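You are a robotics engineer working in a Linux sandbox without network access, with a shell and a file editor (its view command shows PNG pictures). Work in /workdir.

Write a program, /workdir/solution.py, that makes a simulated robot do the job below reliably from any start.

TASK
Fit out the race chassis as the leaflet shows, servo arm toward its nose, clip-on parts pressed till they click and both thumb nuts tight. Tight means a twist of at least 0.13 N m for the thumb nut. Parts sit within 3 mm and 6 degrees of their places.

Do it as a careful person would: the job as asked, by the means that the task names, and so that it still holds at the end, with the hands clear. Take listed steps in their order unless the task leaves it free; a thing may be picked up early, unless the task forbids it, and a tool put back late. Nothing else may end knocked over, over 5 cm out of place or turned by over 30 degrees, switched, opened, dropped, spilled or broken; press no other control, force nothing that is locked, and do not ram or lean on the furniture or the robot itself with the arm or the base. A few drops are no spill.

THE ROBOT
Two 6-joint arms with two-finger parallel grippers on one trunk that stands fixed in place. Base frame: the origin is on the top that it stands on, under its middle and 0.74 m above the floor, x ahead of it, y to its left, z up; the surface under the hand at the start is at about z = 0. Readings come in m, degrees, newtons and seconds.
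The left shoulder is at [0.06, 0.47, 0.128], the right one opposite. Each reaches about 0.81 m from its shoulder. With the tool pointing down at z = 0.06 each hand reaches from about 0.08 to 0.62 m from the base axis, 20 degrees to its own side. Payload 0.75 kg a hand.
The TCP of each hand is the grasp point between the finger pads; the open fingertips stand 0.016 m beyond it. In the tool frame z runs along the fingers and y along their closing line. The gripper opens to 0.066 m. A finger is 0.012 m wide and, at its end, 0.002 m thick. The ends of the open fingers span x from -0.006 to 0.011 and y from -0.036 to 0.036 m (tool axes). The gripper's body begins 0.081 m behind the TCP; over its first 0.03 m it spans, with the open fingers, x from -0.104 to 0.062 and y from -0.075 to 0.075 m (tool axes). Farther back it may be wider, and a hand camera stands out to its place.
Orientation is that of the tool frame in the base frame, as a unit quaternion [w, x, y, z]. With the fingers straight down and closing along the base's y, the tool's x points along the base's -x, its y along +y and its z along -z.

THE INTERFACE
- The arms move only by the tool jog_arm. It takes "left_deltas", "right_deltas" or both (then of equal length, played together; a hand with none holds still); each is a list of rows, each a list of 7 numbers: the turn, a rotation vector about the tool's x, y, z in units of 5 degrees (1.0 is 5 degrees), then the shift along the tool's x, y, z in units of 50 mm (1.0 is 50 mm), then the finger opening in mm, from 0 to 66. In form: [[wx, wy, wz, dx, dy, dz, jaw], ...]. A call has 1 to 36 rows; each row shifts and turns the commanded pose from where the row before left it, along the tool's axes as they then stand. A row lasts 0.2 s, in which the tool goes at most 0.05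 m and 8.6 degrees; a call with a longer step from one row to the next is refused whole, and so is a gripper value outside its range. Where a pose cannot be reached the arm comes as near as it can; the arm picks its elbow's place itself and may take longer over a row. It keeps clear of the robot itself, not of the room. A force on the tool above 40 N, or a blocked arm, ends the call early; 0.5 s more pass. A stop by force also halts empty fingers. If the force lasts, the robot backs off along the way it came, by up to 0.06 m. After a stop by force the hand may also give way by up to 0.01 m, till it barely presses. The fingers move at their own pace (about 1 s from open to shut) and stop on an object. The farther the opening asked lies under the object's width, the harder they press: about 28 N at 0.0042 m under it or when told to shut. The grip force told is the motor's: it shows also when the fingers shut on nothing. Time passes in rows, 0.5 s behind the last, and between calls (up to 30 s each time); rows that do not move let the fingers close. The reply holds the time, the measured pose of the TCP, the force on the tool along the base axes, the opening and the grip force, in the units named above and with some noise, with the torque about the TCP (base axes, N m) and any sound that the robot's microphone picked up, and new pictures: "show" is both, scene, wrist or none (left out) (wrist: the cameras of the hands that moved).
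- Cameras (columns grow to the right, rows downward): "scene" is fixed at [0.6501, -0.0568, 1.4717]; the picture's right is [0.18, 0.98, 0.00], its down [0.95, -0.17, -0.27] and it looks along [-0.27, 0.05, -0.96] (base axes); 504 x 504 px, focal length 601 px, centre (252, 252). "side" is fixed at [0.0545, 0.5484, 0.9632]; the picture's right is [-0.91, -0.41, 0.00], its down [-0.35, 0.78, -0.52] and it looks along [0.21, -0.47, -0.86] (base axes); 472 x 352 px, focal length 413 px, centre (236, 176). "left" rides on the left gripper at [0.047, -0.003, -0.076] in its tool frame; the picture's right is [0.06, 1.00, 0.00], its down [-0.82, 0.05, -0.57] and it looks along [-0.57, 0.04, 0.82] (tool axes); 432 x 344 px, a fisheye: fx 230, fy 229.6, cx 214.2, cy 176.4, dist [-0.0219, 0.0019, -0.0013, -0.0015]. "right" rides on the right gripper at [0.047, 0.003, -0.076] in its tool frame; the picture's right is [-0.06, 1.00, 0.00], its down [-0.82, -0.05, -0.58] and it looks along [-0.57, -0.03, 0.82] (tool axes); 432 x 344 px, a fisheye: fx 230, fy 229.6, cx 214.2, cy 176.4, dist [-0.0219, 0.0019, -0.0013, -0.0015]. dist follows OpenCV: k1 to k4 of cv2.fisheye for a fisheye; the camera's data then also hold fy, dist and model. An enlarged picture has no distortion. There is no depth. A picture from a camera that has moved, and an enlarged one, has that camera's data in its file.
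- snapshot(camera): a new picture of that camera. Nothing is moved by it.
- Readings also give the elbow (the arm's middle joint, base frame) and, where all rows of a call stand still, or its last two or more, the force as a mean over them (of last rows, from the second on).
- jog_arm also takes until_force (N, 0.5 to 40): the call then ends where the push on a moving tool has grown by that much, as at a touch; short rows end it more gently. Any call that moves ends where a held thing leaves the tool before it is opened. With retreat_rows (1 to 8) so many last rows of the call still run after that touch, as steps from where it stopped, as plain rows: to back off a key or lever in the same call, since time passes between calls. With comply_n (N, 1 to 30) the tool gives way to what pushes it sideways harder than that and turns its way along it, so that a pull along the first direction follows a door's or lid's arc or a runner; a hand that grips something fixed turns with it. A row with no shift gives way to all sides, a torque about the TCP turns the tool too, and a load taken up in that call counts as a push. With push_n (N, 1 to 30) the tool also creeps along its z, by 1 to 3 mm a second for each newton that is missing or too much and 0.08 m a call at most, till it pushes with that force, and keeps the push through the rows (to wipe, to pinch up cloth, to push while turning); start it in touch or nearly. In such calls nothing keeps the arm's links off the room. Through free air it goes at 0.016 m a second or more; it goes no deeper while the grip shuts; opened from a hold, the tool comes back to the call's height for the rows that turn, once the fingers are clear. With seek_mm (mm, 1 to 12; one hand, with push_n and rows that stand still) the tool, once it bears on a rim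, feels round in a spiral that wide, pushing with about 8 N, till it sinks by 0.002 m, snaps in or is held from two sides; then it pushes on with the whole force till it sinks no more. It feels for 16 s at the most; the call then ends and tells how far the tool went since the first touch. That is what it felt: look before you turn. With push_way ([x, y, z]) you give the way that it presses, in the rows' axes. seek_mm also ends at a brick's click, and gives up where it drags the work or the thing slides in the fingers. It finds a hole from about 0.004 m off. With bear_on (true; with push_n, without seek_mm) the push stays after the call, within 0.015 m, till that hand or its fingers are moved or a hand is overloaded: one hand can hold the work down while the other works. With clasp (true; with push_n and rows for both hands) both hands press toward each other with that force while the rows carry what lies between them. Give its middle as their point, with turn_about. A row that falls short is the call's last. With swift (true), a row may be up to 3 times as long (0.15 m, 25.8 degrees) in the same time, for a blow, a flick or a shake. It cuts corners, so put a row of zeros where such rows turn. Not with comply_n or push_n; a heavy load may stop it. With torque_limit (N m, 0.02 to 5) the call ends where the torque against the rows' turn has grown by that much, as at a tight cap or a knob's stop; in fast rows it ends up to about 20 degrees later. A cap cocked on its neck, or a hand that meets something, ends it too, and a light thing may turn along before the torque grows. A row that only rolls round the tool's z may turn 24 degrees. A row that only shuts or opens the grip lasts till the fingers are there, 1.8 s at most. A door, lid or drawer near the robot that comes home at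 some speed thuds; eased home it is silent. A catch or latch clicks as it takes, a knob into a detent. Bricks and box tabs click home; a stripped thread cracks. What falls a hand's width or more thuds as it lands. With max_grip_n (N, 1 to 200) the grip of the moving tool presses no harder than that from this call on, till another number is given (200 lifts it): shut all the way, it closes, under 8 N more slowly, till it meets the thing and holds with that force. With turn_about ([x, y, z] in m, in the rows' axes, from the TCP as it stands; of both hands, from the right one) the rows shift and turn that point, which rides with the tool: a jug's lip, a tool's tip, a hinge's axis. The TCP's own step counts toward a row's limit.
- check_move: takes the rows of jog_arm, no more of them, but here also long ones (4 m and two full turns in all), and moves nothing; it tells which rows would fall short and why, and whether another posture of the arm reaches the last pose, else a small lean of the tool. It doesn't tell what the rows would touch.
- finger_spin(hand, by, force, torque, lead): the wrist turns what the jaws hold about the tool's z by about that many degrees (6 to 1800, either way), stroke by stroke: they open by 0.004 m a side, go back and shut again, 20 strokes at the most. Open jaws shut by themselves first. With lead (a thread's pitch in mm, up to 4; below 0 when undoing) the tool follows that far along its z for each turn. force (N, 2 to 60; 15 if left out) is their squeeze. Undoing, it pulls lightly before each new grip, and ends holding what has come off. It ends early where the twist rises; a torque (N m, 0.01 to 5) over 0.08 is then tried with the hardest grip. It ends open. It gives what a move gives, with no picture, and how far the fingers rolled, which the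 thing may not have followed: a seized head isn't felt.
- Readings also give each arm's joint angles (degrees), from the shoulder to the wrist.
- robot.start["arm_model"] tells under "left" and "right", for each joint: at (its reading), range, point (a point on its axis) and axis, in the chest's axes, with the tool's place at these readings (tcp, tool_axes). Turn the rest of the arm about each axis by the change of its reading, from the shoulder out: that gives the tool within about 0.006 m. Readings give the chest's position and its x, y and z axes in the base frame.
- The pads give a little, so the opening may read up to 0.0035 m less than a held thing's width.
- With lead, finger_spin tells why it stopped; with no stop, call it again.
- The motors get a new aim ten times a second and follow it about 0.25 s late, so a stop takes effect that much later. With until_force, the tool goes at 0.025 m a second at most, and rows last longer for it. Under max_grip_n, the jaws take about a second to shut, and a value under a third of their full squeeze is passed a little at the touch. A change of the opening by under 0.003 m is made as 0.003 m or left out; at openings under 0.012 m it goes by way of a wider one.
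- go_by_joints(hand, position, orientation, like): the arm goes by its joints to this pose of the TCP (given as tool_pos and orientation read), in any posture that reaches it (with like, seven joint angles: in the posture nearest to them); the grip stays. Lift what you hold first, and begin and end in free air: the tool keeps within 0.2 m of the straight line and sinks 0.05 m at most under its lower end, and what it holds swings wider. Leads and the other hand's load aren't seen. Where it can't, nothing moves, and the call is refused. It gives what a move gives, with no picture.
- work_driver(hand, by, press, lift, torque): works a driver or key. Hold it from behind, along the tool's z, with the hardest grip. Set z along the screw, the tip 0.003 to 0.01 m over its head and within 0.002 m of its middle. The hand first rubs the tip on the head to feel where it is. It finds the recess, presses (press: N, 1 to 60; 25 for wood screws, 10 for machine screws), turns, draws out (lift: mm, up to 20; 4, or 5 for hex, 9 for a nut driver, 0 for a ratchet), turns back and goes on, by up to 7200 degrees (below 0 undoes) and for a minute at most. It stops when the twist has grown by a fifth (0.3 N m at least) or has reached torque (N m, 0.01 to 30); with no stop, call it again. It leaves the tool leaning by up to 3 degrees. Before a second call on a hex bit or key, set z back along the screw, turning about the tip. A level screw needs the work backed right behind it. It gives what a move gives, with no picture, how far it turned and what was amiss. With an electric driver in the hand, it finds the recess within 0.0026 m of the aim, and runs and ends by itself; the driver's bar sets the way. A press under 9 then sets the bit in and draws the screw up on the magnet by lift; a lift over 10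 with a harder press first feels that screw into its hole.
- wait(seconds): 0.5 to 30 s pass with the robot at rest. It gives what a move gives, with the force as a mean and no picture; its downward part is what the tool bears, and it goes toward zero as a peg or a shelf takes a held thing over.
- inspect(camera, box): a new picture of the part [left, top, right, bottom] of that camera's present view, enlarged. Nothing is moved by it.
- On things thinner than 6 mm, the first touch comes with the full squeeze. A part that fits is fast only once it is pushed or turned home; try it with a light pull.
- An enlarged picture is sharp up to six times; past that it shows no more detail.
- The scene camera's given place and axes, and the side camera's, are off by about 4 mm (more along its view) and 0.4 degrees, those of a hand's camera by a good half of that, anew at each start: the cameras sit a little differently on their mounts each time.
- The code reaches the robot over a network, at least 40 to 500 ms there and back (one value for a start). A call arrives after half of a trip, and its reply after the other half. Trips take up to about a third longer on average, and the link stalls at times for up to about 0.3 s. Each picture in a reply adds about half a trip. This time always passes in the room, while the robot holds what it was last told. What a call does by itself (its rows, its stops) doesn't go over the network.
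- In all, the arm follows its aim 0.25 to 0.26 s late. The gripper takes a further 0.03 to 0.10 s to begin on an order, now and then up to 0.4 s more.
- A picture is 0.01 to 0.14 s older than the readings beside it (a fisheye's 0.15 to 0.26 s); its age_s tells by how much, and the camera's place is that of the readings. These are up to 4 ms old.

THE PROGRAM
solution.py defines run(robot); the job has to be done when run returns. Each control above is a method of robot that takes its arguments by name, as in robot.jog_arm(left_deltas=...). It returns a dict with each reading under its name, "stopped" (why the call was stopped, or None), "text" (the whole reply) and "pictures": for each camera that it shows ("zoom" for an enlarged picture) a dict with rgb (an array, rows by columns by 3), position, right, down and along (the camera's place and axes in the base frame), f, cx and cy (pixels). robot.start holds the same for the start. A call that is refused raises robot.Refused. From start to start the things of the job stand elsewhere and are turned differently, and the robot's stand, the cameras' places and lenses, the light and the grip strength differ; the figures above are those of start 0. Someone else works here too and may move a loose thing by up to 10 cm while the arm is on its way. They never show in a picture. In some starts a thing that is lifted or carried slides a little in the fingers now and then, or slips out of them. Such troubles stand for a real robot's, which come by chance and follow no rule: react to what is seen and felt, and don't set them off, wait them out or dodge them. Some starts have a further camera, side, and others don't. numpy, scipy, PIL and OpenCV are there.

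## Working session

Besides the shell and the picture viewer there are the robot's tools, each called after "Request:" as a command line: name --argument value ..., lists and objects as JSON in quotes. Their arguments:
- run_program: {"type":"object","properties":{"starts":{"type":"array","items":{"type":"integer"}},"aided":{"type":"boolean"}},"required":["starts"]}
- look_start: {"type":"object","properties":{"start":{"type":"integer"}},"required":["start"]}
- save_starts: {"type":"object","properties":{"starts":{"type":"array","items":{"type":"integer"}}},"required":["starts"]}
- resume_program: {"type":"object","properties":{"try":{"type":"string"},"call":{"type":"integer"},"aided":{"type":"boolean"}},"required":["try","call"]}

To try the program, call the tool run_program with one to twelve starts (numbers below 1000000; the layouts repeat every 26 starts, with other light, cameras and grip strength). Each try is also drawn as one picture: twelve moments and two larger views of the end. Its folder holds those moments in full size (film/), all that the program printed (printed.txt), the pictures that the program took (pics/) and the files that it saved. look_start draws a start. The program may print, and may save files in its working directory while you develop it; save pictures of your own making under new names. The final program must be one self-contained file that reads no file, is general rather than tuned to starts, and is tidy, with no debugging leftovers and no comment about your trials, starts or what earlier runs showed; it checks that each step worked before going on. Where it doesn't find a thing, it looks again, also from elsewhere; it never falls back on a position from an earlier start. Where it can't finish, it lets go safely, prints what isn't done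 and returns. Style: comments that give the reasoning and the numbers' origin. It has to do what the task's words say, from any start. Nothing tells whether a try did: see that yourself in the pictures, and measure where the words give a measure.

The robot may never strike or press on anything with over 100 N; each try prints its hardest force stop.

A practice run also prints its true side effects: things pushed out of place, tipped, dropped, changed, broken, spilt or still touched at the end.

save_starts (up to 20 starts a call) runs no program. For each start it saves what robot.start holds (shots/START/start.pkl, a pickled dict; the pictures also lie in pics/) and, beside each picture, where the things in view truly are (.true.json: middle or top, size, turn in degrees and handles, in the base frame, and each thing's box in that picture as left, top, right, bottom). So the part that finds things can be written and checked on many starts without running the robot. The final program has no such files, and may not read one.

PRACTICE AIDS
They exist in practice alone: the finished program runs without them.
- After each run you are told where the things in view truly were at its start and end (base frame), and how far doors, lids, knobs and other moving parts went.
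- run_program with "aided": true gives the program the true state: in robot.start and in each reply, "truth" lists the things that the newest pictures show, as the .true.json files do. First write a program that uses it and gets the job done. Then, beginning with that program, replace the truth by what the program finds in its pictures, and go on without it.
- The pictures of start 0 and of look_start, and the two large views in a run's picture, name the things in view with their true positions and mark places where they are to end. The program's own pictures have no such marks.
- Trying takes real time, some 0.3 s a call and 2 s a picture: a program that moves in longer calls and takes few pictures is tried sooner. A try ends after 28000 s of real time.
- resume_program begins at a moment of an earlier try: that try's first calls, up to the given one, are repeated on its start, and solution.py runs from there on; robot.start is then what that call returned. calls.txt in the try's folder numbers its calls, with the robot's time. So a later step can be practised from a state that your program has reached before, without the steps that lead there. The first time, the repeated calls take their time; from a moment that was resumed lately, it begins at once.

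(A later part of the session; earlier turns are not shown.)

```bash
cd /workdir && cat src/k_job.py
```

```text
# ----------------------------------------------------------------------------
# The job
# ----------------------------------------------------------------------------

# The wrist turns from -STROKE to STROKE with a nut; the fingers pass it at this opening.
STROKE, NUT_OPENING = 160.0, 27.0
# A nut is tight from 0.13 N m on. The margin covers the noise: 0.01 N m in a mean of four readings.
TIGHT, AMPLY_TIGHT = 0.145, 0.18


class Load:
    """A part between the fingers, and its pose T in the tool's frame."""

    def __init__(self, arm, part, T, width):
        self.arm, self.part, self.width = arm, part, width
        self.T = self.expected = T

    def thing(self):
        return self.part.shape, self.arm.tool @ self.T

    def fit_to(self, picture, others):
        """Fits the part to a picture whose camera is posed in the tool's frame.

        One picture tells the distance badly, so the pose that is expected from the pick counts
        for much, unless the part has clearly slid along the pads or turned between them.
        """
        shape = self.part.shape
        best = steady = fit(shape, self.expected, [picture], 12, (1.2, 2, 1.5, 0.6, 0.7, 0.6), others)
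        poses = [nudge(self.T, np.r_[0, pitch, 0, 0, 0, 0], PAD) @ turn(Z * spin)
                 for pitch in steps(24, min(8, 130 / shape.radius)) for spin in self.part.spins]
        found = search(shape, poses, grid(steps(10, 1), [0], steps(13, 1)), [picture], 0.6, others, keep=3)
        for T in [self.T] + [T for _, T in found]:
            slid = fit(shape, T, [picture], 12, (1.2, 5, 1.2, 3, 0.7, 3), others)
            if slid.support > max(steady.support + 0.04, best.support):
                best, self.expected = slid, slid.T
        self.T = best.T
        return best


def misfit(part, T, seat):
    """How far a part is off its seat: sideways and upward (mm), and its turn (degrees)."""
    error = gap(inv(seat) @ T, pose(), part.shape.middle)
    # Any turn about its own axis is right for what is round.
    counts = {'nut': (1, 1, 0), 'motor': (0, 1, 1)}.get(part.name, 1)
    return length(error[3:5]), error[5], length(error[:3] * counts)


class Job(Bench):
    def __init__(self, robot):
        super().__init__(robot)
        self.load, self.doubts, self.troubles = None, [], (Trouble, Stopped, robot.Refused)

    # Planning

    def staging_spot(self, part):
        """A free spot between the pole and the jig, where both hands reach the table."""
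        x = (self.chassis[0, 3] - 132 + 55) / 2
        others = self.objects(part)[1:]
        return max((np.array([x, y]) for y in (0, -80, 80)), key=lambda spot: min(
            [15] + [length(apply(T, shape.middle)[:2] - spot) - shape.radius - part.shape.radius
                    for shape, T in others]))

    def route_of(self, part):
        return Route(self.arms, part, self.obstacles(part), self.chassis, self.staging_spot(part))

    def plan(self, route, failed):
        """The next move of a part; failed: the grasps that have gone wrong."""
        part = route.part
        # Heights are seen to 2 mm only, but the part shows where the ground under it is.
        ground = clearance(apply(part.T, part.shape.corners), [(TABLE, pose())] + self.boards)
        source = Station(part, part.T, self.obstacles(part, ground if abs(ground) < 4 else 0))
        dislikes = sum(3.0 * (np.linalg.norm(part.grasps[:, :3, :3] - part.grasps[k, :3, :3], axis=(1, 2)) < 0.5)
                       for k in failed)
        move = route.first_move(source, dislikes)
        if move.arm is None:
            raise Trouble('there is no way to take it')
        self.note('plan', part.name, move.arm.name, 'stage %.0f' % tilt_of(move.target.T) if move.target.seat is None else 'seat', move.cost, 'lean', part.leans[move.grasp], 'pad', apply(part.grasps[move.grasp], PAD), 'w', part.widths[move.grasp], 'ground', ground, 'tilts', 180 - tilt_of(move.source.tools[move.grasp]), 180 - tilt_of(move.target.tools[move.grasp]))  # DEBUG
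        return move

    # Taking

    def check_place(self, arm, part):
        """Looks once more from just before the grasp, where the camera errs as the fingers do."""
        shape, point = part.shape, apply(part.T, part.shape.middle)
        picture = arm.zoom(point, 2 * shape.radius + 30)
        others = self.near(point, part) + [fingers_of(arm)]
        found = search(shape, [part.T], grid(steps(7, 0.7), steps(7, 0.7), [0]), [picture], 0.6, others)
        seen = max((fit(shape, T, [picture], 12, (1.5, 1.5, 1.5, 2, 2, 0.8), others)
                    for T in [part.T, found[0][1]]), key=lambda f: f.support)
        self.note('hover', seen.support, gap(seen.T, part.T, shape.middle))  # DEBUG
        self.show([picture], shape, seen.T)  # DEBUG
        if seen.support < part.clear:
            raise Trouble("it isn't where it was")
        part.T = seen.T

    def look_in_hand(self):
        load = self.load
        arm, part = load.arm, load.part
        point = apply(arm.tool @ load.T, part.shape.middle)
        picture = arm.zoom(point, 2 * part.shape.radius + 22)
        picture.frame = arm.mount
        others = [(shape, inv(arm.tool) @ T) for shape, T in self.near(point, part) + [fingers_of(arm)]]
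        before, expected = load.T, load.expected  # DEBUG
        seen = load.fit_to(picture, others)
        self.note('in hand', seen.support, gap(seen.T, before, part.shape.middle), 'SLID' if load.expected is not expected else '', round(arm.width, 1))  # DEBUG
        self.show([picture], part.shape, seen.T, others)  # DEBUG
        self.keep('hand', part.name, before, expected, picture, arm.width, seen.T)  # DEBUG
        if seen.support < 0.7 * part.clear:
            raise Trouble("it isn't seen between the fingers")

    def pick(self, part, move):
        arm, grasp, width = self.use(move.arm), part.grasps[move.grasp], part.widths[move.grasp]
        arm.travel(arm.raised(part.T @ grasp @ shift(z=-BACK_OFF), 0), OPEN)
        self.check_place(arm, part)
        tool = part.T @ grasp
        # The aim is put right while the fingertips are still 3 mm short of the part.
        depth = apply(inv(tool) @ part.T, part.shape.corners)[:, 2].min() - TIP[2]
        over = tool @ shift(z=max(depth - 3, -20))
        arm.glide(over, pace=8, jaw=move.source.known[arm, move.grasp][1])
        arm.settle(over, within=1)
        arm.glide(tool @ shift(z=-1), pace=4, free=False)
        arm.settle(tool, tries=3)
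        self.note('at grasp', gap(arm.tool, tool, TIP))  # DEBUG
        if length(gap(arm.tool, tool, TIP)[3:]) > 3.5:
            raise Trouble("the fingers don't get round it")
        if part.grounded[move.grasp]:
            room = apply(tool, hand_points(arm.jaw))[:, 2].min() - apply(part.T, part.shape.corners)[:, 2].min()
            arm.press(shift(z=-room - 0.5) @ tool, 1.5, TIP)
            self.note('grounded', room, gap(arm.tool, tool, TIP))  # DEBUG
        reached = arm.tool
        arm.set_jaw(0)
        self.note('width', arm.width, width, arm.reply[arm.name + '_grip_force'])  # DEBUG
        if not max(width - 4.5, 0.6) < arm.width < width + 4:
            raise Trouble('the fingers missed it')
        # The pads square the part up; only its place along them and its lean stay as they were.
        off = gap(inv(reached) @ part.T, inv(grasp), apply(grasp, PAD))
        self.load = Load(arm, part, nudge(inv(grasp), off * (0, 1, 0, 1, 0, 1), PAD), width)
        part.T = None
        arm.lift(30)
        self.look_in_hand()

    # Leaving

    def carry(self, route, target):
        """Takes the load to just above a station; to another one, if it slides too far for that."""
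        load = self.load
        for _ in range(4):
            target, before = route.destination(load, target), load.T
            height = 15 if target.seat is None else load.part.entry + 10
            load.arm.travel(load.arm.raised(shift(z=height) @ target.T @ inv(load.T), 0))
            self.look_in_hand()
            if load.part.shape.apart(load.T, before) < 2.5 or route.destination(load, target) is target:
                break
        return target

    def let_go(self, play):
        load, self.load = self.load, None
        load.part.T, load.part.seen_by = load.arm.tool @ load.T, set()
        load.arm.ease()
        load.arm.set_jaw(load.width + play)
        load.arm.lift(30)

    def set_down(self, T):
        arm, held = self.load.arm, self.load.T
        arm.glide(shift(z=5) @ T @ inv(held), pace=4)
        arm.settle(shift(z=4) @ T @ inv(held), held[:3, 3], within=1.5, tries=2)
        arm.press(shift(z=-1) @ T @ inv(held), 3, held[:3, 3])
        self.note('set down', gap(arm.tool @ held, T))  # DEBUG
        self.let_go(14)

    def insert(self, seat):
        """Lowers the load onto its seat and presses it in; lifts it and tries anew if it catches."""
        load = self.load
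        arm, part = load.arm, load.part
        # The camera judges worst along the tool's x, so further tries go to either side along it.
        for aside in (0, 0.9, -0.9, 0, 1.7, -1.7):
            def tool(height):
                return self.chassis @ seat @ shift(z=height) @ inv(load.T) @ shift(x=aside)

            for height in (part.entry + 5, part.entry + 1.5):
                if height < part.entry + 2:
                    self.look_in_hand()
                self.look_at_chassis(arm, part, [load.thing()])
                arm.glide(tool(height), pace=3)
                arm.settle(tool(height), load.T[:3, 3])
                self.note('over seat', gap(arm.tool @ load.T, self.chassis @ seat))  # DEBUG
            for force in part.forces:
                if 'snap' not in arm.heard:
                    arm.press(tool(part.rest), force, load.T[:3, 3])
                    self.note('pressed', force, gap(arm.tool @ load.T, self.chassis @ seat), np.array(arm.reply[arm.name + '_contact_force']), arm.heard)  # DEBUG
            if 'snap' in arm.heard:
                return
            self.look_in_hand()
            self.look_at_chassis(arm, part, [load.thing()])
            sideways, upward, turned = misfit(part, arm.tool @ load.T, self.chassis @ seat)
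            self.note('seated', sideways, upward, turned)  # DEBUG
            if sideways < 2.5 and turned < 6 and upward - part.rest < (0.6 * part.entry if part.clips else 3):
                return
            arm.lift(part.entry + 8 - upward)
            self.look_in_hand()
        raise Trouble("it doesn't go onto its seat")

    def press_home(self, arm, part, seat):
        """Presses a clip from above with shut fingers, harder than a grip can."""
        top = apply(self.chassis @ seat, (0, 0, part.shape.corners[:, 2].max()))
        # The fingertips lie along the chassis, across the heat sink's fins.
        tool = shift(*top) @ upright(90 * arm.side) @ shift(*-TIP)
        over = arm.raised(shift(z=part.entry + 4) @ tool, 0, TIP)
        tool = shift(z=-part.entry - 4) @ over
        arm.travel(over, 0)
        arm.settle(over, within=1)
        for force in (6, 12, 17, 21, 25):
            if 'snap' not in arm.heard:
                arm.press(tool, force, TIP)
                self.note('top press', force, gap(arm.tool, tool, TIP), arm.heard)  # DEBUG
        arm.ease()
        arm.lift(30)
        arm.set_jaw(40)

    def sits(self, arm, part, seat):
        """Whether a part that was let go sits as it should; in doubt it is seen from more sides.

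        Part and chassis are seen from the same posture, so that the arm's errors drop out.
        """
        shape, part.T = part.shape, self.chassis @ seat
        point = apply(part.T, shape.middle)
        for heading in (None, -45, 45):
            if heading is None or self.face(arm, point, 150 + shape.radius, 32, heading):
                self.look_at_chassis(arm, part)
                picture = arm.zoom(point, 2 * shape.radius + 24)
                others = self.near(point, part) + [fingers_of(arm)]
                seen = fit(shape, self.chassis @ seat, [picture], 12, (2, 2, 2, 1.5, 1.5, 1.2), others)
                sideways, upward, turned = misfit(part, seen.T, self.chassis @ seat)
                self.note('sits', seen.support, sideways, upward, turned)  # DEBUG
                self.show([picture], shape, seen.T, others)  # DEBUG
                if seen.support > part.clear + 0.05 and math.hypot(sideways, upward) < 2.5 and turned < 5:
                    return True
        levels = part.T[2, 3] + np.arange(-3, part.entry + 4, 3)
        if not self.identify(arm, point, [part], 12, levels):
            raise Trouble("it isn't seen on its seat")
        return False

    # The nuts

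    def look_at_nut(self, arm, part):
        """The nut's pose on its stud; it is upright there, at any height and spin."""
        stud = self.chassis @ part.seats[0]
        picture = arm.zoom(apply(stud, (0, 0, 8)), 48)
        others = [fingers_of(arm)]
        found = search(part.shape, [stud @ turn(Z * spin) for spin in part.spins],
                       grid(steps(4, 0.7), steps(4, 0.7), np.arange(-1, 8, 0.7)), [picture], 0.35, others)
        seen = fit(part.shape, found[0][1], [picture], 8, (0.3, 0.3, 5, 2, 2, 3), others)
        self.note('nut', seen.support, gap(seen.T, stud))  # DEBUG
        self.show([picture], part.shape, seen.T, others)  # DEBUG
        self.keep('nut', stud, picture, arm.tool, arm.width)  # DEBUG
        if seen.support < 0.8 * part.clear:
            part.seat = None
            raise Trouble("it isn't on its stud")
        return seen.T

    def grip_nut(self, arm, part):
        """The grip is centred anew for each stroke, or it would drag the chassis along."""
        tool = arm.standing(apply(self.look_at_nut(arm, part), (0, 0, 4.5)), -STROKE)
        if arm.tool[2, 3] > tool[2, 3] + 8:
            arm.settle(shift(z=11) @ tool, within=1)
            arm.glide(tool, pace=4, free=False)
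        arm.settle(tool, tries=4)
        arm.set_jaw(0)
        if abs(arm.width - 18) > 3:
            raise Trouble('the fingers missed it')

    def stroke(self, arm, idle):
        """Turns the nut till it is tight, the pads slip or the wrist is at its end; returns the twist.

        idle collects what the wrist reads while the nut runs free, which is its own friction.
        Once the nut bears, the twist grows by 0.005 N m a degree.
        """
        at, twists = -STROKE, [0.0]
        while at < STROKE and twists[-1] < AMPLY_TIGHT and sum(t > 0.1 for t in twists) < 8:
            at = min(STROKE, at + (24 if twists[-1] < 0.06 else 7))
            reading, friction = arm.roll(at), np.median(idle)
            if reading - friction < 0.06:
                idle.append(reading)
            else:
                reading = np.mean([arm.roll(at) for _ in range(4)])
            twists.append(reading - friction)
        self.note('stroke', friction, np.array(twists), arm.width, arm.heard)  # DEBUG
        return max(twists)

    def tighten(self, part):
        """Runs a nut down with strokes of the wrist (0.8 mm a turn, about six turns) till it is tight."""
        stud = apply(self.chassis, part.seats[0][:3, 3])
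        arm = self.use(max(self.arms, key=lambda arm: tilt_of(arm.standing(stud + 10 * Z, 0))
                           + 0.5 * (arm is self.active)))
        arm.travel(arm.standing(stud + 30 * Z, -STROKE), NUT_OPENING, TRAVEL_HEIGHT)
        self.look_at_chassis(arm, part)
        idle, twists = [arm.roll(at - STROKE) for at in range(10, 70, 10)], []
        # A weak grip slips before the nut is amply tight; then it gets two more strokes.
        while len(twists) < 16 and max(twists + [0]) < AMPLY_TIGHT and sum(t > 0.1 for t in twists) < 3:
            arm.roll(-STROKE)
            self.grip_nut(arm, part)
            twists.append(self.stroke(arm, idle))
            arm.ease()
            arm.set_jaw(NUT_OPENING)
        arm.lift(30)
        if max(twists) < TIGHT:
            self.doubts.append(f'a nut took only {max(twists):.2f} N m')

    # One part after the other

    def seat_load(self, seat):
        arm, part = self.load.arm, self.load.part
        self.insert(seat)
        self.let_go(6)
        if part.clips:
            if 'snap' not in arm.heard:
                self.press_home(arm, part, seat)
            if 'snap' not in arm.heard:
                raise Trouble("it doesn't click")
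            if not self.sits(arm, part, seat):
                self.doubts.append(f'the {part.name} clicked, but looks askew')
        elif part.name != 'nut' and not self.sits(arm, part, seat):
            return
        part.seat = seat

    def recover(self, part):
        """Frees the hand: a part that is still held is laid on the table, not dropped."""
        arm, load = self.active, self.load
        if load is not None and arm.width > max(load.width - 7, 0.6):
            with contextlib.suppress(*self.troubles):
                route = self.route_of(part)
                route.seats = []
                self.set_down(self.carry(route, route.uprights[0]).T)
        if self.load is not None:
            part.T = arm.tool @ load.T
        if part.T is not None:
            part.last_seen = apply(part.T, part.shape.middle)
        self.load = part.T = None
        arm.ease()
        arm.set_jaw(max(arm.jaw, arm.width + 8))
        arm.lift(30)

    def move_on(self, part, failed):
        """Takes a loose part one leg further; failed collects the grasps that go wrong."""
        if part.T is None:
            self.look_for(part)
        route = self.route_of(part)
        move = self.plan(route, failed)
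        if move.arm not in part.seen_by:
            seen_by, point = part.seen_by, apply(part.T, part.shape.middle)
            if not self.identify(move.arm, point, [part], 12):
                raise Trouble("it isn't where it was")
            part.seen_by |= seen_by
            return
        move.arm.heard = ''
        failed.append(move.grasp)
        self.pick(part, move)
        failed.pop()
        target = self.carry(route, move.target)
        if target.seat is None:
            self.set_down(target.T)
        else:
            self.seat_load(target.seat)

    def fit_part(self, part):
        failed = []
        for _ in range(16):
            try:
                if part.seat is None:
                    self.move_on(part, failed)
                if part.seat is not None:
                    if part.name == 'nut':
                        self.tighten(part)
                    return
            except self.troubles as trouble:
                print(f'{part.name}: {trouble}; trying again')
                self.recover(part)
        raise GivenUp(f"the {part.name} won't go on")

    def get_ready(self):
        for _ in range(3):
            try:
                self.calibrate()
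                return self.take_stock()
            except self.troubles as trouble:
                print(f'{trouble}; trying again')
        raise GivenUp("the bench can't be made out")

    def do(self):
        left = list(self.parts)
        try:
            self.get_ready()
            while left:
                self.fit_part(left[0])
                left.pop(0)
        except (GivenUp, *self.troubles) as reason:
            self.doubts.append(f"{reason}; not fitted: {', '.join(part.name for part in left)}")
        with contextlib.suppress(*self.troubles):
            self.park(self.active)
        print('Not done: ' + '; '.join(self.doubts) if self.doubts else 'The chassis is fitted out.')


def run(robot):
    Job(robot).do()
```

```bash
cd /workdir && cat src/h_parts.py src/i_planning.py src/g_calibration.py
```

```text
# ----------------------------------------------------------------------------
# The parts, their seats, and the ways to hold them
# ----------------------------------------------------------------------------

# The point between the pads, 3 mm behind the fingertips, about which a grasp leans.
PAD = np.array([0, 0, 13.0])
CUBE_TURNS = sorted((pose(R.round()) for R in Rotation.create_group('O').as_matrix()),
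                    key=lambda T: (-T[2, 2], -T[0, 0]))


def grips(headings, width, heights, at=(0, 0), dislike=0.0, grounded=False):
    """Places for the pads, best first. At heading 0 the fingers close along the part's y.

    grounded: the fingertips have to go right down to what the part lies on.
    """
    return [(shift(*at, z) @ upright(heading + flip), width, dislike + 0.4 * rank, grounded)
            for heading in headings for flip in (0, 180) for rank, z in enumerate(heights)]


def by_faces(height):
    """The pads on top and underside: this gets a part that lies on its side out of a tight spot."""
    return [(shift(z=height / 2) @ upright(heading) @ turn(X * roll), height, 2, False)
            for heading in (0, 180) for roll in (90, -90)]


def tipped(degrees, ways, repeats):
    """Attitudes tipped in so many ways, less those that a part's symmetry makes alike."""
    return [turn(apply(turn(Z * 360 * k / ways), X) * degrees) for k in range(max(1, ways // repeats))]


class Part:
    """One part of the kit, and what is known of its whereabouts.

    patch: its colour, and the area (mm2) that it covers as seen from above.
    seat, turns: its place on the chassis, and how often it fits there in a full turn.
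    entry: how far above its seat it is clear of what guides it.
    repeats: how often it looks the same in a full turn, if that differs from turns.
    clear: the share of its edges that must be found for it to count as seen.
    """

    def __init__(self, name, pieces, patch, seat, turns, entry, holds,
                 clips=False, repeats=None, clear=0.5):
        self.name, self.shape, self.entry, self.clips = name, Shape(pieces), entry, clips
        (self.colour, self.area), self.clear, self.repeats = patch, clear, repeats or turns
        self.seats = [shift(*seat) @ turn(Z * 360 * k / turns) for k in range(turns)]
        self.T, self.seat, self.last_seen, self.seen_by = None, None, None, set()
        # The clips click at 4 to 18 N, and a grip holds about 22 N. A nut's thread takes it
        # 5 mm above its seat. The wing would turn between the pads under more than a touch.
        self.forces = (2, 6, 10, 14, 18, 21) if clips else {'nut': (2,), 'wing': (2, 4)}.get(name, (2, 7))
        self.rest = 5 if name == 'nut' else 0

        # Flat, leaning on a board's edge, and on its side; each with its step for the search.
        self.sides = tipped(90, 4, self.repeats)
        self.attitudes = [([pose()], 2.5), (tipped(20, 8, self.repeats), 4), (self.sides, 4)]
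        if name == 'nut':
            self.attitudes.insert(2, (tipped(42, 1, 1), 3))
        if name == 'motor':
            self.attitudes = self.attitudes[:1]
        # The turns that leave its bounding box nearly as it is, less those that change nothing.
        size, middle = np.ptp(self.shape.corners, axis=0), shift(*self.shape.middle)
        alike = [turn(X * 90 * k) for k in range(4)] if name == 'motor' else [
            turn(Z * 90 * k) for k in range(4) if k * self.repeats % 4 == 0]
        twins = []
        for T in CUBE_TURNS:
            if (length(np.abs(apply(T, size)) - size) < 5
                    and not any(np.allclose(T, twin @ same) for twin in twins for same in alike)):
                twins.append(T)
        self.twins = [middle @ T @ inv(middle) for T in twins]
        # What is round may spin between the pads.
        self.spins = {'servo arm': steps(16, 8), 'nut': steps(9, 4.5)}.get(name, [0])

        leans = [(*hold, lean) for hold in holds for lean in range(-150, 151, 5)]
        self.grasps = np.array([T @ turn(Y * lean) @ shift(*-PAD) for T, *_, lean in leans])
        self.widths, self.dislikes, self.grounded, self.leans = np.array([hold[1:] for hold in leans]).T
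        self._fits = {}

    def fits_fingers(self, k):
        """Whether the hand meets the part with its fingertips alone in this grasp."""
        if k not in self._fits:
            points = apply(self.grasps[k], hand_points(self.widths[k] + 2))
            self._fits[k] = self.shape.distance(points).min() > 0.3
        return self._fits[k]


def kit():
    """The parts in the leaflet's order."""
    # On its side the servo arm rests on its lever, which slopes by 12 degrees to a point 3 mm up.
    along_lever = [hold for s in (1, -1) for hold in grips([12 * s], 31.5, [9], (-1.8 * s, 7.6), 5, True)]
    nuts = [Part('nut', nut_pieces(), ('green', 300), (x, 0, 28.2), 6, 12,
                 grips(range(0, 180, 15), 18.6, [7, 9]) + by_faces(13), repeats=16, clear=0.36)
            for x in (-60, 60)]
    return [
        Part('speed controller', controller_pieces(), ('grey', 2300), (29, 68, 0), 2, 6,
             grips([0], 40, [12, 16]) + grips([90], 37, [12, 16])),
        Part('receiver', receiver_pieces(), ('green', 820), (-29, 68, 0), 1, 6,
             grips([0], 34, [11.5]) + grips([90], 24, [11.5])),
        Part('servo', servo_pieces(), ('grey', 1750), (0, 112, 0), 1, 12,
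             grips([0], 20, [21, 27, 32]) + grips([90], 40, [17], dislike=3)),
        Part('fan', fan_pieces(), ('grey', 1350), (29, 68, 18.6), 4, 3,
             grips([0, 90], 30, [8, 9.5]) + grips([0, 90], 30, [6], dislike=2), clips=True),
        Part('cover', cover_pieces(), ('blue', 2100), (-29, 68, 0.5), 2, 17,
             grips([0], 47.7, [11, 15]) + grips([90], 37.7, [11, 15]), clips=True),
        Part('servo arm', servo_arm_pieces(), ('red', 380), (10, 112, 39.2), 1, 5,
             grips([90, 75, 105], 16, [6.5, 9]) + along_lever + by_faces(13.1), clips=True, clear=0.47),
        Part('motor', motor_pieces(), ('grey', 3000), (0, -61.85, 0), 1, 12, grips([0], 36, [17.5, 20])),
        Part('heat sink', heat_sink_pieces(), ('purple', 1500), (0, -61.85, 11), 2, 22,
             grips([0], 44, [19, 25]) + grips([90], 28, [25], dislike=3), clips=True),
        Part('battery', battery_pieces(), ('red', 4800), (0, 0, 0), 1, 8, grips([0], 47, [16, 19, 21.5])),
        Part('brace', brace_pieces(), ('grey', 4000), (0, 0, 24.8), 2, 15.5,
             grips([0], 13.5, [9.5, 11.5]) + grips([90], 43.2, [9.5], dislike=3)),
        *nuts,
        Part('wing', wing_pieces(), ('yellow', 8500), (0, -175.8, 58.6), 1, 12,
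             grips([0], 2.6, [18], (0, -39.3))),
        Part('clamp', clamp_pieces(), ('blue', 880), (0, -175.8, 61.5), 2, 10,
             grips([90], 52, [7, 10]) + grips([0], 16, [8], dislike=3) + by_faces(14), clips=True),
    ]


@functools.cache
def hand_points(jaw):
    """Points on the fingers and on the gripper's body (the task's figures), in the tool frame."""
    points = []
    for finger in finger_pieces(jaw):
        low, high = finger.corners[:4], finger.corners[4:]
        for t in np.linspace(0, 1, 9 if low[0, 2] > 0 else 3):
            corners = low + t * (high - low)
            points += [corners, (corners + np.roll(corners, 1, 0)) / 2]
    points.append([(x, y, z) for x in (-104, -60, -20, 20, 62) for y in (-75, -38, 0, 38, 75)
                   for z in (-81, -111)])
    points.append([(x, y, -64) for x in (35, 62) for y in (-15, 15)])
    return np.concatenate(points)


def clearance(points, things):
    """The least distance of points from things: pairs of shape and pose."""
    least = 99.0
    for shape, T in things:
        local = apply(inv(T), points)
        local = local[np.linalg.norm(local - shape.middle, axis=1) < shape.radius + 10]
        if len(local):
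            least = min(least, shape.distance(local).min())
    return least
# ----------------------------------------------------------------------------
# Planning: which hand takes a part, how, and whether it has to be set down on the way.
# Costs have no unit; 1 is about a lean of 20 degrees at the seat.
# ----------------------------------------------------------------------------

BACK_OFF = 38.0     # from so far before a grasp, the camera sees the whole part past the fingers
EXTRA_LEG = 4.0     # the cost of setting a part down and taking it anew
COLLISION = 100.0


def resting(part, attitude, spot):
    """The pose in which a part, turned thus, lies on the table with its middle over a spot."""
    low = apply(attitude, part.shape.corners)[:, 2].min()
    return shift(*(spot - apply(attitude, part.shape.middle)[:2]), -low) @ attitude


def tilt_of(T):
    return angle(T[:3, 2], Z)


class Station:
    """A pose of a part, with the things round it, at which a hand takes or leaves it.

    seat: the pose in the chassis' frame, if it is the part's seat.
    onward: the cost of getting from here to the seat.
    """

    def __init__(self, part, T, things, seat=None):
        self.part, self.T, self.things, self.seat = part, T, things, seat
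        self.tools, self.known, self.onward = T @ part.grasps, {}, 0.0

    def lean_costs(self, arm, tools):
        """Beyond 56 degrees of lean, the gripper's body comes down to the table."""
        tilts = np.degrees(np.arccos(np.clip(-tools[..., 2, 2], -1, 1)))
        wrists = tools[..., :3, 3] - WRIST * tools[..., :3, 2] - arm.shoulder
        near = (np.linalg.norm(wrists, axis=-1) < length(UPPER_ARM) + FOREARM) & (tilts < 56)
        return np.where(near, (tilts / (30 if self.seat is None else 20)) ** 2, np.inf)

    def judge(self, arm, tool, width):
        """The cost of a tool pose for its tight spots, and the opening to come or go with."""
        q = arm.solve(tool)
        if self.seat is None:
            plays, away = (14, 7), tool @ shift(z=-20)
        else:
            plays, away = (6, 4), shift(z=self.part.entry + 6) @ tool
        if q is None or arm.solve(away, slack=2) is None:
            return np.inf, None
        options = []
        for rank, play in enumerate(plays):
            jaw = min(OPEN, width + play)
            room = clearance(apply(tool, hand_points(jaw)), self.things)
            options.append((rank + 0.3 * max(0.0, 4 - room) ** 2 + COLLISION * (room < 0.6), jaw))
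            if room > 3:
                break
        cost, jaw = min(options)
        if self.seat is None and cost < COLLISION:
            hover = apply(tool @ shift(z=-BACK_OFF), hand_points(OPEN))
            cost += COLLISION * (clearance(hover, self.things) < 2)
        # A nearly stretched elbow places the tool badly, and a wrist near its end leaves no play.
        return cost + (max(0.0, 40 - q[2]) / 10) ** 2 + (max(0.0, abs(q[5]) - 140) / 20) ** 2, jaw

    def cost(self, arm, k):
        if (arm, k) not in self.known:
            self.known[arm, k] = self.judge(arm, self.tools[k], self.part.widths[k])
        return self.known[arm, k][0]


Move = collections.namedtuple('Move', 'cost arm grasp source target', defaults=[None] * 4)


def best_move(arms, source, targets, limit=COLLISION, dislikes=0.0):
    """The cheapest way to carry a part from one station to any of the others in one grasp."""
    part, best = source.part, Move(limit)
    rough = np.array([[target.lean_costs(arm, target.tools) + target.onward for target in targets]
                      + source.lean_costs(arm, source.tools) for arm in arms]) + part.dislikes + dislikes
    for flat in np.argsort(rough, axis=None):
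        a, t, k = np.unravel_index(flat, rough.shape)
        cost = rough[a, t, k]
        if cost >= best.cost:
            break
        if part.fits_fingers(k):
            for station in (source, targets[t]):
                cost += station.cost(arms[a], k) if cost < best.cost else 0
            if cost < best.cost:
                best = Move(cost, arms[a], k, source, targets[t])
    return best


class Route:
    """The ways of a part to its seat: straight, or by way of a spot that both hands reach.

    A part on its side is stood up by taking it with a lean one way and leaving it with a
    lean the other way. If there is no room for that, it is first laid on the spot as it is.
    """

    def __init__(self, arms, part, things, chassis, spot):
        self.arms, self.part, self.things, self.spot = arms, part, things, spot
        self.seats = [Station(part, chassis @ seat, things, seat) for seat in part.seats]

    def stages(self, attitude, further, limit):
        stations = [Station(self.part, resting(self.part, turn(Z * yaw) @ attitude, self.spot), self.things)
                    for yaw in range(0, 360, 30)]
        for station in stations:
            station.onward = EXTRA_LEG + best_move(self.arms, station, further, limit).cost
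        return stations

    def uprights(self):
        return self.stages(pose(), self.seats, 8)

    def first_move(self, source, dislikes):
        best = best_move(self.arms, source, self.seats, COLLISION, dislikes)
        if best.cost > EXTRA_LEG + 1:
            best = min(best, best_move(self.arms, source, self.uprights, best.cost, dislikes), key=lambda m: m.cost)
        if best.cost > 6 * EXTRA_LEG and tilt_of(source.T) > 60:
            for attitude in self.part.sides if tilt_of(source.T) > 105 else [pose(source.T[:3, :3])]:
                sides = self.stages(attitude, self.uprights, 30)
                best = min(best, best_move(self.arms, source, sides, best.cost, dislikes), key=lambda m: m.cost)
        return best

    def destination(self, load, planned):
        """Where to take a part as it now lies in the hand: as planned, if that will still do."""
        def cost(station):
            tool = station.T @ inv(load.T)
            return (station.onward + station.lean_costs(load.arm, tool)
                    + station.judge(load.arm, tool, load.width)[0])

        if cost(planned) < COLLISION:
            return planned
        return min([planned] + self.seats + self.uprights, key=cost)
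# ----------------------------------------------------------------------------
# Calibration: the chassis serves as the target for both hand cameras.
# ----------------------------------------------------------------------------

CHASSIS_HEIGHT = 28.0
# Heading, slant, distance, and how far to the arm's own side: they move every joint widely.
CALIBRATION_VIEWS = [(-45, 35, 290, 0), (-100, 30, 290, 0), (0, 30, 290, 20), (40, 25, 280, 70),
                     (-60, 50, 330, 0), (-150, 25, 280, 60), (-60, 15, 270, 80), (-20, 35, 380, 50)]


def calibrate(arms, chassis, middle, sightings):
    """Fits the arms' joint offsets, their cameras' mounts and the chassis' pose to all sightings.

    A sighting: (arm, joint readings, the chassis in the camera's frame, the fit's information).
    """
    for _ in range(4):
        # Priors: the task's figures for joints and cameras; the chassis lies level on its jig.
        doubt = np.r_[0.15, 0.15, 99, 999, 999, 0.5,
                      np.tile([1, 1, 1, 2, 2, 4] + [0.3] * 3 + [2.5] * 3, 2)]
        away = np.r_[np.degrees(np.cross(Z, chassis[:3, 2])), 0, 0, chassis[2, 3] - CHASSIS_HEIGHT,
                     np.ravel([(arm.offsets, gap(arm.mount, arm.told_mount)) for arm in arms])]
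        normal, pull = np.diag(doubt ** -2), -away / doubt ** 2
        for arm, reading, seen, information in sightings:
            q = reading + arm.offsets
            tool = arm.place(q)
            point, axes = apply(arm.mount @ seen, middle), tool[:3, :3]
            by_joints = arm.rates(q, point)
            lever = np.cross(np.eye(3), point - arm.mount[:3, 3]).T * math.radians(1)
            by_mount = np.block([[axes, 0 * axes], [axes @ lever, axes]])
            J = np.zeros((6, 30))
            first = 6 + 12 * arms.index(arm)
            J[:, :6], J[:, first:first + 12] = -np.eye(6), np.c_[by_joints, by_mount]
            scatter = (np.linalg.inv(information + 1e-3 * np.eye(6)) + 0.04 ** 2 * by_joints @ by_joints.T
                       + np.diag(np.square([0.1] * 3 + [0.25] * 3)))
            error, weight = gap(tool @ arm.mount @ seen, chassis, middle), np.linalg.inv(scatter)
            # A sighting that disagrees with the rest counts for less.
            weight /= 1 + math.sqrt(error @ weight @ error / 6) / 3
            normal += J.T @ weight @ J
            pull -= J.T @ weight @ error
        step = np.linalg.solve(normal, pull)
        chassis = nudge(chassis, step[:6], apply(chassis, middle))
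        for arm, (offsets, mount) in zip(arms, step[6:].reshape(2, 2, 6)):
            arm.offsets = arm.offsets + offsets
            arm.mount = nudge(arm.mount, mount, arm.mount[:3, 3])
    return chassis
```

```bash
cd /workdir && cat src/j_bench.py src/e_spotting.py
```

```text
# ----------------------------------------------------------------------------
# The bench: finding out where everything is. Only the hand cameras are used; the fixed ones
# are too far off to show the small parts, and a beam hides the chassis from one of them.
# ----------------------------------------------------------------------------

class Trouble(Exception):
    """A step didn't work, and has to be tried anew."""


class GivenUp(Exception):
    """The job can't be finished."""


def obstacle(*solids):
    return Shape([prism(outline, low, high, 'any', axis, edges='') for outline, low, high, axis in solids])


TABLE = obstacle((rect(2000, 2000), -50, 0, 2))
POLE = obstacle((disc(110), 0, 45, 2), (rect(60, 60), 0, 900, 2))
ARM_FOOT = obstacle((disc(220), 0, 45, 2), (disc(160), 45, 220, 2))
# The leaflet leans on its stand behind the jig; this wedge keeps the hand's body off it.
LEAFLET = obstacle(([(205, 45), (275, 280), (370, 45)], -235, 270, 1))
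BOARDS = [Shape([box(x, y, 0, 6, 'brass', edges='high')], 4) for x, y in [(270, 160), (320, 176)]]

# Middles of the pictures that cover the boards, and then the bench round them, from the chassis.
NEAR_TILES = [(x, y * side) for side in (1, -1) for x, y in [(-55, 260), (125, 260), (125, 420), (-55, 420)]]
FAR_TILES = [(x, y * side) for side in (-1, 1) for x, y in
             [(180, 570), (30, 570), (-100, 570), (240, 350), (-190, 270), (-200, 90), (30, 90)]]


@functools.cache
def fingers(jaw):
    return Shape(finger_pieces(jaw))


def fingers_of(arm):
    return fingers(round(arm.width)), arm.tool


def unlikeliness(spot, part):
    """How badly a patch's size suits a part. A patch that is cut off may be any amount too small."""
    if spot.colour != part.colour:
        return np.inf
    excess = math.log(spot.area / part.area)
    misfit = abs(excess) if spot.whole else 0.7 + max(excess, -0.3 * excess)
    # Labels and shadows also pass for grey, so the coloured parts are settled first.
    return misfit + 0.3 * (spot.colour == 'grey')


class Bench:
    def __init__(self, robot):
        self.arms = [Arm(robot, 'left'), Arm(robot, 'right')]
        self.frame, self.chassis = Shape(chassis_pieces(), 3), None
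        self.parts, self.boards, self.active = kit(), [], self.arms[1]

    def note(self, *words):  # DEBUG
        pass  # DEBUG
    show = keep = note  # DEBUG

    # What is known

    def place_of(self, part):
        return part.T if part.seat is None else self.chassis @ part.seat

    def objects(self, but=None):
        """The chassis and the parts, each as a shape with its pose."""
        return [(self.frame, self.chassis)] + [(p.shape, self.place_of(p)) for p in self.parts
                                               if p is not but and self.place_of(p) is not None]

    def near(self, point, but=None):
        return [(shape, T) for shape, T in self.objects(but)
                if length(apply(T, shape.middle) - point) < 130 + shape.radius]

    def obstacles(self, but=None, ground=0.0):
        """All that a hand must keep off; ground lifts the table and the boards."""
        return ([(shape, shift(z=ground) @ T) for shape, T in [(TABLE, pose())] + self.boards]
                + [(POLE, pose()), (LEAFLET, shift(*self.chassis[:2, 3]))]
                + [(ARM_FOOT, shift(*arm.shoulder[:2])) for arm in self.arms] + self.objects(but))

    def missing(self):
        return [part for part in self.parts if self.place_of(part) is None]

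    # Getting a view

    def use(self, arm):
        """Only one arm at a time is out over the bench."""
        if self.active is not arm:
            self.park(self.active)
        self.active = arm
        return arm

    @staticmethod
    def park(arm):
        arm.travel(shift(210, -450 * arm.side, 250) @ upright(0), jaw=OPEN)

    def arm_for(self, point):
        return min(self.arms, key=lambda arm: length(point - arm.shoulder))

    def face(self, arm, point, distance, slant, heading):
        """Brings the camera to bear on a point from this heading (0: from the shoulder), or near it."""
        things, bearing = self.obstacles(), math.degrees(math.atan2(*(point - arm.shoulder)[1::-1]))
        for off, more in sorted(grid(steps(160, 20), steps(30, 10)), key=lambda c: abs(c[0]) + 2.5 * abs(c[1])):
            T = arm.viewpoint(point, distance, bearing + heading + off, slant + more)
            hand = apply(T, hand_points(OPEN))
            # Parts that aren't found yet stand 50 mm high at the most.
            if arm.solve(T) is not None and hand[:, 2].min() > 58 and clearance(hand, things) > 9:
                # A short way beyond the chassis' ends needs no detour upward.
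                stay_low = (length(gap(T, arm.tool)[3:]) < 200
                            and min(abs(U[1, 3] - self.chassis[1, 3]) for U in (T, arm.tool)) > 250)
                self.use(arm).travel(T, OPEN, min(TRAVEL_HEIGHT, T[2, 3]) if stay_low else TRAVEL_HEIGHT)
                return True
        return False

    def pictures_of(self, arm, point, size, distance, slant, headings):
        return [arm.zoom(point, size) for heading in headings if self.face(arm, point, distance, slant, heading)]

    # The chassis and the boards

    def find_chassis(self, arm):
        """Looks over the middle of the bench, and from elsewhere if the chassis isn't there."""
        for y, yaw, slant in [(0, 55, 40), (0, 30, 30), (-120, 55, 40), (120, 55, 40)]:
            point = np.array([340, y, CHASSIS_HEIGHT])
            T = arm.viewpoint(point, 400, yaw * arm.side, slant)
            if arm.solve(T) is None:
                continue
            arm.travel(T, OPEN)
            picture = arm.zoom(point, 600)
            yaws = range(0, 360, 5) if self.chassis is None else turn_of(self.chassis)[2] + steps(10, 5)
            found = search(self.frame, [shift(*point) @ turn(Z * a) for a in yaws],
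                           grid(steps(100, 4), steps(160, 4), [0]), [picture.overhead(point, 760, 1.25)],
                           2.5, stride=3)
            seen = max((fit(self.frame, T, [picture], 12, (3, 3, 3, 10, 10, 10)) for _, T in found),
                       key=lambda f: f.support)
            self.note('overview', arm.name, seen.support, seen.T[:3, 3])  # DEBUG
            if seen.support > 0.5:
                return picture, seen
        raise Trouble("the chassis can't be found")

    def calibrate(self):
        """Looks at the chassis from all round with both hands, and fits the arms to what they see."""
        sightings = []

        def add(arm, picture, seen):
            sightings.append((arm, arm.reading, inv(picture.frame) @ seen.T, seen.information))
            self.chassis = calibrate(self.arms, seen.T if self.chassis is None else self.chassis,
                                     self.frame.middle, sightings)

        for arm in self.arms:
            add(arm, *self.find_chassis(self.use(arm)))
            own = -arm.side
            for k, (yaw, slant, distance, y) in enumerate(CALIBRATION_VIEWS):
                points = [self.chassis[:3, 3] + (-inward / 3, (y + inward) * own, 10) for inward in range(0, 161, 20)]
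                for point in points:
                    T = arm.viewpoint(point, distance, yaw * own, slant)
                    if arm.solve(T) is not None:
                        arm.travel(T)
                        picture = arm.zoom(point, 260)
                        guess = slide(self.frame, self.chassis, picture, point, 75 if k < 3 else 30)
                        seen = fit(self.frame, guess, [picture], 14, (3, 3, 3, 10, 10, 10))
                        self.note('cal', arm.name, seen.support)  # DEBUG
                        if seen.support > 0.5:
                            add(arm, picture, seen)
                        break

    def find_board(self, arm):
        """The board on this arm's side of the chassis, if there is one."""
        point = np.r_[self.chassis[:2, 3] + (10, -315 * arm.side), 6]
        for heading in (0, 50, -50):
            for picture in self.pictures_of(arm, point, 460, 400, 20, [heading]):
                plan, fits = picture.overhead(point, 640, 1.25), []
                for board in BOARDS:
                    poses = [shift(*point[:2]) @ turn(Z * a) for a in steps(30, 2.5)]
                    for _, T in search(board, poses, grid(steps(90, 3), steps(90, 3), [0]), [plan], 2.5, keep=2):
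                        fits.append((fit(board, T, [picture], 10, (0.5, 0.5, 5, 9, 9, 1), [fingers_of(arm)]), board))
                seen, board = max(fits, key=lambda f: weight_of(f[0]))
                self.note('board', seen.support, BOARDS.index(board), gap(seen.T, shift(*point[:2])))  # DEBUG
                self.show([picture], board, seen.T)  # DEBUG
                if seen.support > 0.45:
                    return [(board, shift(*seen.T[:2, 3]) @ turn(Z * turn_of(seen.T)[2]))]
        return []

    def look_at_chassis(self, arm, part, also_hiding=()):
        """Renews the chassis' pose, as this camera sees it from where it is now."""
        seat = apply(self.chassis, part.seats[0][:3, 3])
        point = seat + unit((arm.eye[:3, 3] - seat) * (1, 1, 0)) * 15
        picture = arm.zoom(point, 190)
        others = [fingers_of(arm), *also_hiding] + self.near(seat)[1:]
        seen = fit(self.frame, self.chassis, [picture], 9, (0.25, 0.25, 0.5, 1.5, 1.5, 1), others)
        if seen.support < 0.55:
            # The chassis has some play on its jig, and the jig lies loose.
            poses = [self.chassis @ turn(Z * a) for a in steps(5, 1)]
            for _, T in search(self.frame, poses, grid(steps(14, 1), steps(14, 1), [0]), [picture], 0.9, others):
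                again = fit(self.frame, T, [picture], 9, (0.25, 0.25, 1.5, 3, 3, 1), others)
                seen = again if again.support > seen.support + 0.05 else seen
        self.note('chassis', seen.support, round(seen.count), gap(seen.T, self.chassis, part.seats[0][:3, 3]))  # DEBUG
        self.show([picture], self.frame, seen.T, others)  # DEBUG
        self.keep('chassis', part.name, self.chassis, picture)  # DEBUG
        self.chassis = seen.T
        return picture

    # The parts

    def spots_at(self, place):
        """The patches in one picture of 270 mm round a place on the bench."""
        point = np.r_[place[:2], 15]
        arm, spots = self.arm_for(point), []
        for picture in self.pictures_of(arm, point, 270, 320, 20, [0]):
            spots += spots_in(picture, silhouette(picture, [(self.frame, self.chassis), fingers_of(arm)], 4), 15)
            self.show([picture], None, None)  # DEBUG
            self.keep('tile', picture, arm.tool, self.chassis)  # DEBUG
        return spots

    def explains(self, spot):
        """Whether a patch belongs to a part that is found already."""
        eye = spot.picture.frame[:3, 3]
        behind = spot.picture.on_level(spot.picture.project(spot.place), -5)
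        return any(shape.hides(apply(inv(T), eye), apply(inv(T), [behind]), grow=2)[0]
                   for shape, T in self.objects()[1:])

    def identify(self, arm, point, parts, reach, levels=(0, 3, 6)):
        """Takes a close look at a point, and notes which of these parts lies there, and how."""
        radius = max(part.shape.radius for part in parts)

        def look(headings):
            return self.pictures_of(arm, point, 2 * (radius + reach) + 20, 150 + radius, 32, headings)

        pictures = look((-45, 45))
        if not pictures:
            return None
        others, fits = self.near(point, parts[0]), []
        # Most parts lie flat, so that is tried for all of them before anything else.
        for stages, part in itertools.product((slice(1), slice(1, None)), parts):
            fits += [(seen, part) for seen in recognise(part, pictures, point, reach, others, levels, stages)]
            seen, part = max(fits, key=lambda f: weight_of(f[0]))
            if seen.support > part.clear + 0.15:
                break
        self.note('identify', [p.name for p in parts], part.name, seen.support, apply(seen.T, part.shape.middle), tilt_of(seen.T))  # DEBUG
        self.keep('identify', [p.name for p in parts], point, reach, pictures, part.name, seen.T)  # DEBUG
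        if seen.support < part.clear:
            self.show(pictures, part.shape, seen.T)  # DEBUG
            return None
        seen, in_doubt = which_way(part, seen.T, pictures, others)
        if in_doubt:
            pictures += look((135, -135))
            seen, _ = which_way(part, seen.T, pictures, others)
        self.note('   way', seen.support, in_doubt, tilt_of(seen.T), turn_of(seen.T)[2])  # DEBUG
        self.show(pictures, part.shape, seen.T)  # DEBUG
        part.T, part.seen_by = seen.T, {arm}
        return part

    def search_at(self, places, patience):
        """Looks over these places, and then closely at the patches that may be missing parts."""
        spots = [spot for place in places for spot in self.spots_at(place)]
        centres, tried = [place[:2] for place in places], []
        while spots and self.missing():
            def rank(spot):
                return (min(unlikeliness(spot, part) for part in self.missing())
                        + 0.25 * (self.arm_for(spot.place) is not self.active))

            spot = min(spots, key=rank)
            if rank(spot) > patience:
                return
            spots.remove(spot)
            if self.explains(spot) or any(length(spot.place - place) < 15 for place in tried):
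                continue
            if not spot.whole and min(length(spot.place[:2] - centre) for centre in centres) > 60:
                centres.append(spot.place[:2])
                spots += self.spots_at(spot.place) if len(centres) < len(places) + 6 else []
                continue
            kinds = {part.name: part for part in self.missing()[::-1]}.values()
            parts = sorted((part for part in kinds if unlikeliness(spot, part) < rank(spot) + 0.7),
                           key=lambda part: unlikeliness(spot, part))
            # The less of a part a patch covers, the farther it may lie from its middle.
            reach = 9 + parts[0].shape.radius * (0.25 + max(0.0, 0.8 - spot.area / parts[0].area))
            self.note('spot', spot.colour, spot.place, round(spot.area), spot.whole, rank(spot))  # DEBUG
            if not self.identify(self.arm_for(spot.place), spot.place, parts, reach):
                tried.append(spot.place)

    def take_stock(self):
        middle = self.chassis[:2, 3]
        self.boards = [board for arm in self.arms[::-1] for board in self.find_board(arm)]
        self.search_at([middle + tile for tile in NEAR_TILES], 1.6)

    def look_for(self, part):
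        """Searches where a part was last seen, then round there, then all over the bench."""
        middle, rounds = self.chassis[:2, 3], []
        if part.last_seen is not None:
            last = part.last_seen[:2]
            rounds = [[last], list(last + grid((-90, 90), (-90, 90))), list(middle + NEAR_TILES)]
        for places in rounds + [[middle + tile] for tile in FAR_TILES] + [list(middle + NEAR_TILES)]:
            if part.T is None:
                self.search_at(places, 1.6)
        if part.T is None:
            raise GivenUp(f"the {part.name} can't be found")
# ----------------------------------------------------------------------------
# Spotting parts by their colours
# ----------------------------------------------------------------------------

# Middle hue, its range either way, and least saturation; the boards' wood has hue 30 to 45.
HUES = {'red': (0, 13, 0.5), 'yellow': (55, 10, 0.6), 'green': (140, 35, 0.36),
        'blue': (222, 20, 0.4), 'purple': (278, 28, 0.3)}


def colour_masks(picture, grain):
    """Where the picture (grain mm a pixel) shows each of the kit's colours."""
    def disk(mm):
        return cv2.getStructuringElement(cv2.MORPH_ELLIPSE, (2 * round(mm / grain / 2) + 1,) * 2)

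    smooth = cv2.GaussianBlur(picture.rgb.astype(np.float32), (0, 0), 0.8)
    hue, saturation, value = cv2.split(cv2.cvtColor(smooth, cv2.COLOR_RGB2HSV))
    # Grain gives very dark pixels any hue, so a colour also needs 14 grey levels of chroma.
    masks = {name: (np.abs(wrap(hue - middle)) < reach) & (saturation > least) & (saturation * value > 14)
             for name, (middle, reach, least) in HUES.items()}
    masks = {name: cv2.morphologyEx(np.uint8(mask), cv2.MORPH_CLOSE, disk(4)) for name, mask in masks.items()}
    # What is grey or black stands out by its edges from the ground, which is smooth and wide.
    rough = np.hypot(*picture.slopes(1.2)).max(2) > 16 + 0.06 * value
    rough = cv2.morphologyEx(np.uint8(rough), cv2.MORPH_CLOSE, disk(3))
    count, labels, stats, _ = cv2.connectedComponentsWithStats(1 - rough, connectivity=4)
    bright = np.bincount(labels.ravel(), value.ravel(), count) / np.maximum(stats[:, 4], 1) > 0.5 * np.median(value)
    ground = (stats[:, 4] * grain ** 2 > 500) & bright & (np.arange(count) > 0)
    coloured = cv2.dilate(sum(masks[name] for name in ('red', 'yellow', 'green', 'blue')), disk(4))
    masks['grey'] = np.uint8(~ground[labels] & (coloured == 0))
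    return {name: cv2.morphologyEx(mask, cv2.MORPH_OPEN, disk({'grey': 13, 'yellow': 7}.get(name, 2.5)))
            for name, mask in masks.items()}


class Spot:
    """A patch of one colour: its middle, and the area (mm2) within its outline."""

    def __init__(self, colour, place, area, whole, picture):
        self.colour, self.place, self.area, self.whole, self.picture = colour, place, area, whole, picture


def spots_in(picture, hidden, height):
    """The coloured patches in a picture; hidden marks the pixels that don't count."""
    grain = length(picture.on_level(np.divide(picture.size, 2), height) - picture.frame[:3, 3]) / picture.f
    clear = cv2.erode(np.uint8(~hidden), np.ones((5, 5)), borderValue=0)
    spots = []
    for colour, mask in colour_masks(picture, grain).items():
        for outline in cv2.findContours(mask * ~hidden, cv2.RETR_EXTERNAL, cv2.CHAIN_APPROX_NONE)[0]:
            x, y = outline[:, 0].T
            hull = picture.on_level(cv2.convexHull(outline)[:, 0], height)
            moments = cv2.moments(hull[:, :2].astype(np.float32))
            if moments['m00'] > 60:
                place = np.array([moments['m10'], moments['m01'], height * moments['m00']]) / moments['m00']
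                spots.append(Spot(colour, place, moments['m00'], clear[y, x].all(), picture))
    return spots


def silhouette(picture, things, grow=0):
    """The pixels that these things cover; each is a shape with its pose."""
    mask = np.zeros(picture.size[::-1], np.uint8)
    for shape, T in things:
        for solid in shape.solids:
            corners = apply(T, solid.corners + solid.rounding * np.sign(solid.corners - solid.corners.mean(0)))
            if apply(inv(picture.frame), corners)[:, 2].max() > 10:
                cv2.fillConvexPoly(mask, cv2.convexHull(picture.project(corners).round().astype(np.int32)), 1)
    return cv2.dilate(mask, np.ones((2 * grow + 1,) * 2)) > 0


def lying(part, attitudes, point, step):
    """The poses in which a part, in any of these attitudes and headings, lies under a point."""
    poses = []
    for attitude in attitudes:
        # Upright or overturned, a part repeats itself within a turn.
        span = 360 / part.repeats if abs(attitude[2, 2]) > 0.999 else 360
        count = math.ceil(math.radians(span) * part.shape.radius / step)
        poses += [resting(part, turn(Z * span * k / count) @ attitude, point[:2]) for k in range(count)]
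    return poses


def weight_of(seen):
    """The edges found beyond what chance would give. Parts seldom lie upside down."""
    return seen.count * (seen.support - 0.3) * (1 + 0.2 * min(0.0, seen.T[2, 2]))


def refit(part, T, pictures, others):
    stride = max(1, round(part.shape.radius / 30))
    return fit(part.shape, T, pictures, 18, (10, 10, 10, 5, 5, 5), others, stride)


def lettering(T, pictures):
    """How much redder the battery's label is at its maker's name than diagonally opposite."""
    name = grid(np.arange(-33, 13), np.arange(10, 15), [24.8])
    redness = 0.0
    for picture, sign in itertools.product(pictures, (1, -1)):
        rgb = sample(picture.rgb, picture.project(apply(T, name * (sign, sign, 1)))[None]).mean((0, 1))
        redness += sign * (rgb[0] - rgb[1])
    return redness


def which_way(part, T, pictures, others):
    """A box has the same outline when it is turned round or over; only its marks tell.

    Returns the best fit, and whether another way round fits nearly as well.
    """
    fits = [refit(part, T @ twin, pictures, others) for twin in part.twins]
    if part.name == 'battery':
        # Its terminals are too faint to tell its ends apart.
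        fits = [f for f in fits if f.T[2, 2] < 0.5 or lettering(f.T, pictures) > 0] or fits
    best, *rest = sorted(fits, key=weight_of, reverse=True)
    return best, any(weight_of(f) > 0.88 * weight_of(best) for f in rest)


def recognise(part, pictures, point, reach, others, levels, stages):
    """Fits of a part that lies within reach of a point, in these stages of its attitudes."""
    shape, fits = part.shape, []
    coarse, stride = 0.55 + shape.radius / 70, max(2, round(shape.radius / 12))
    shifts = grid(steps(reach, 1.6 * coarse), steps(reach, 1.6 * coarse), levels)
    for attitudes, step in part.attitudes[stages]:
        poses = lying(part, attitudes, point, step * coarse)
        found = search(shape, poses, shifts, pictures, coarse, others, stride)
        fits += [refit(part, T, pictures, others) for _, T in found]
        if max(fits, key=weight_of).support > part.clear + 0.15:
            break
    return fits
```

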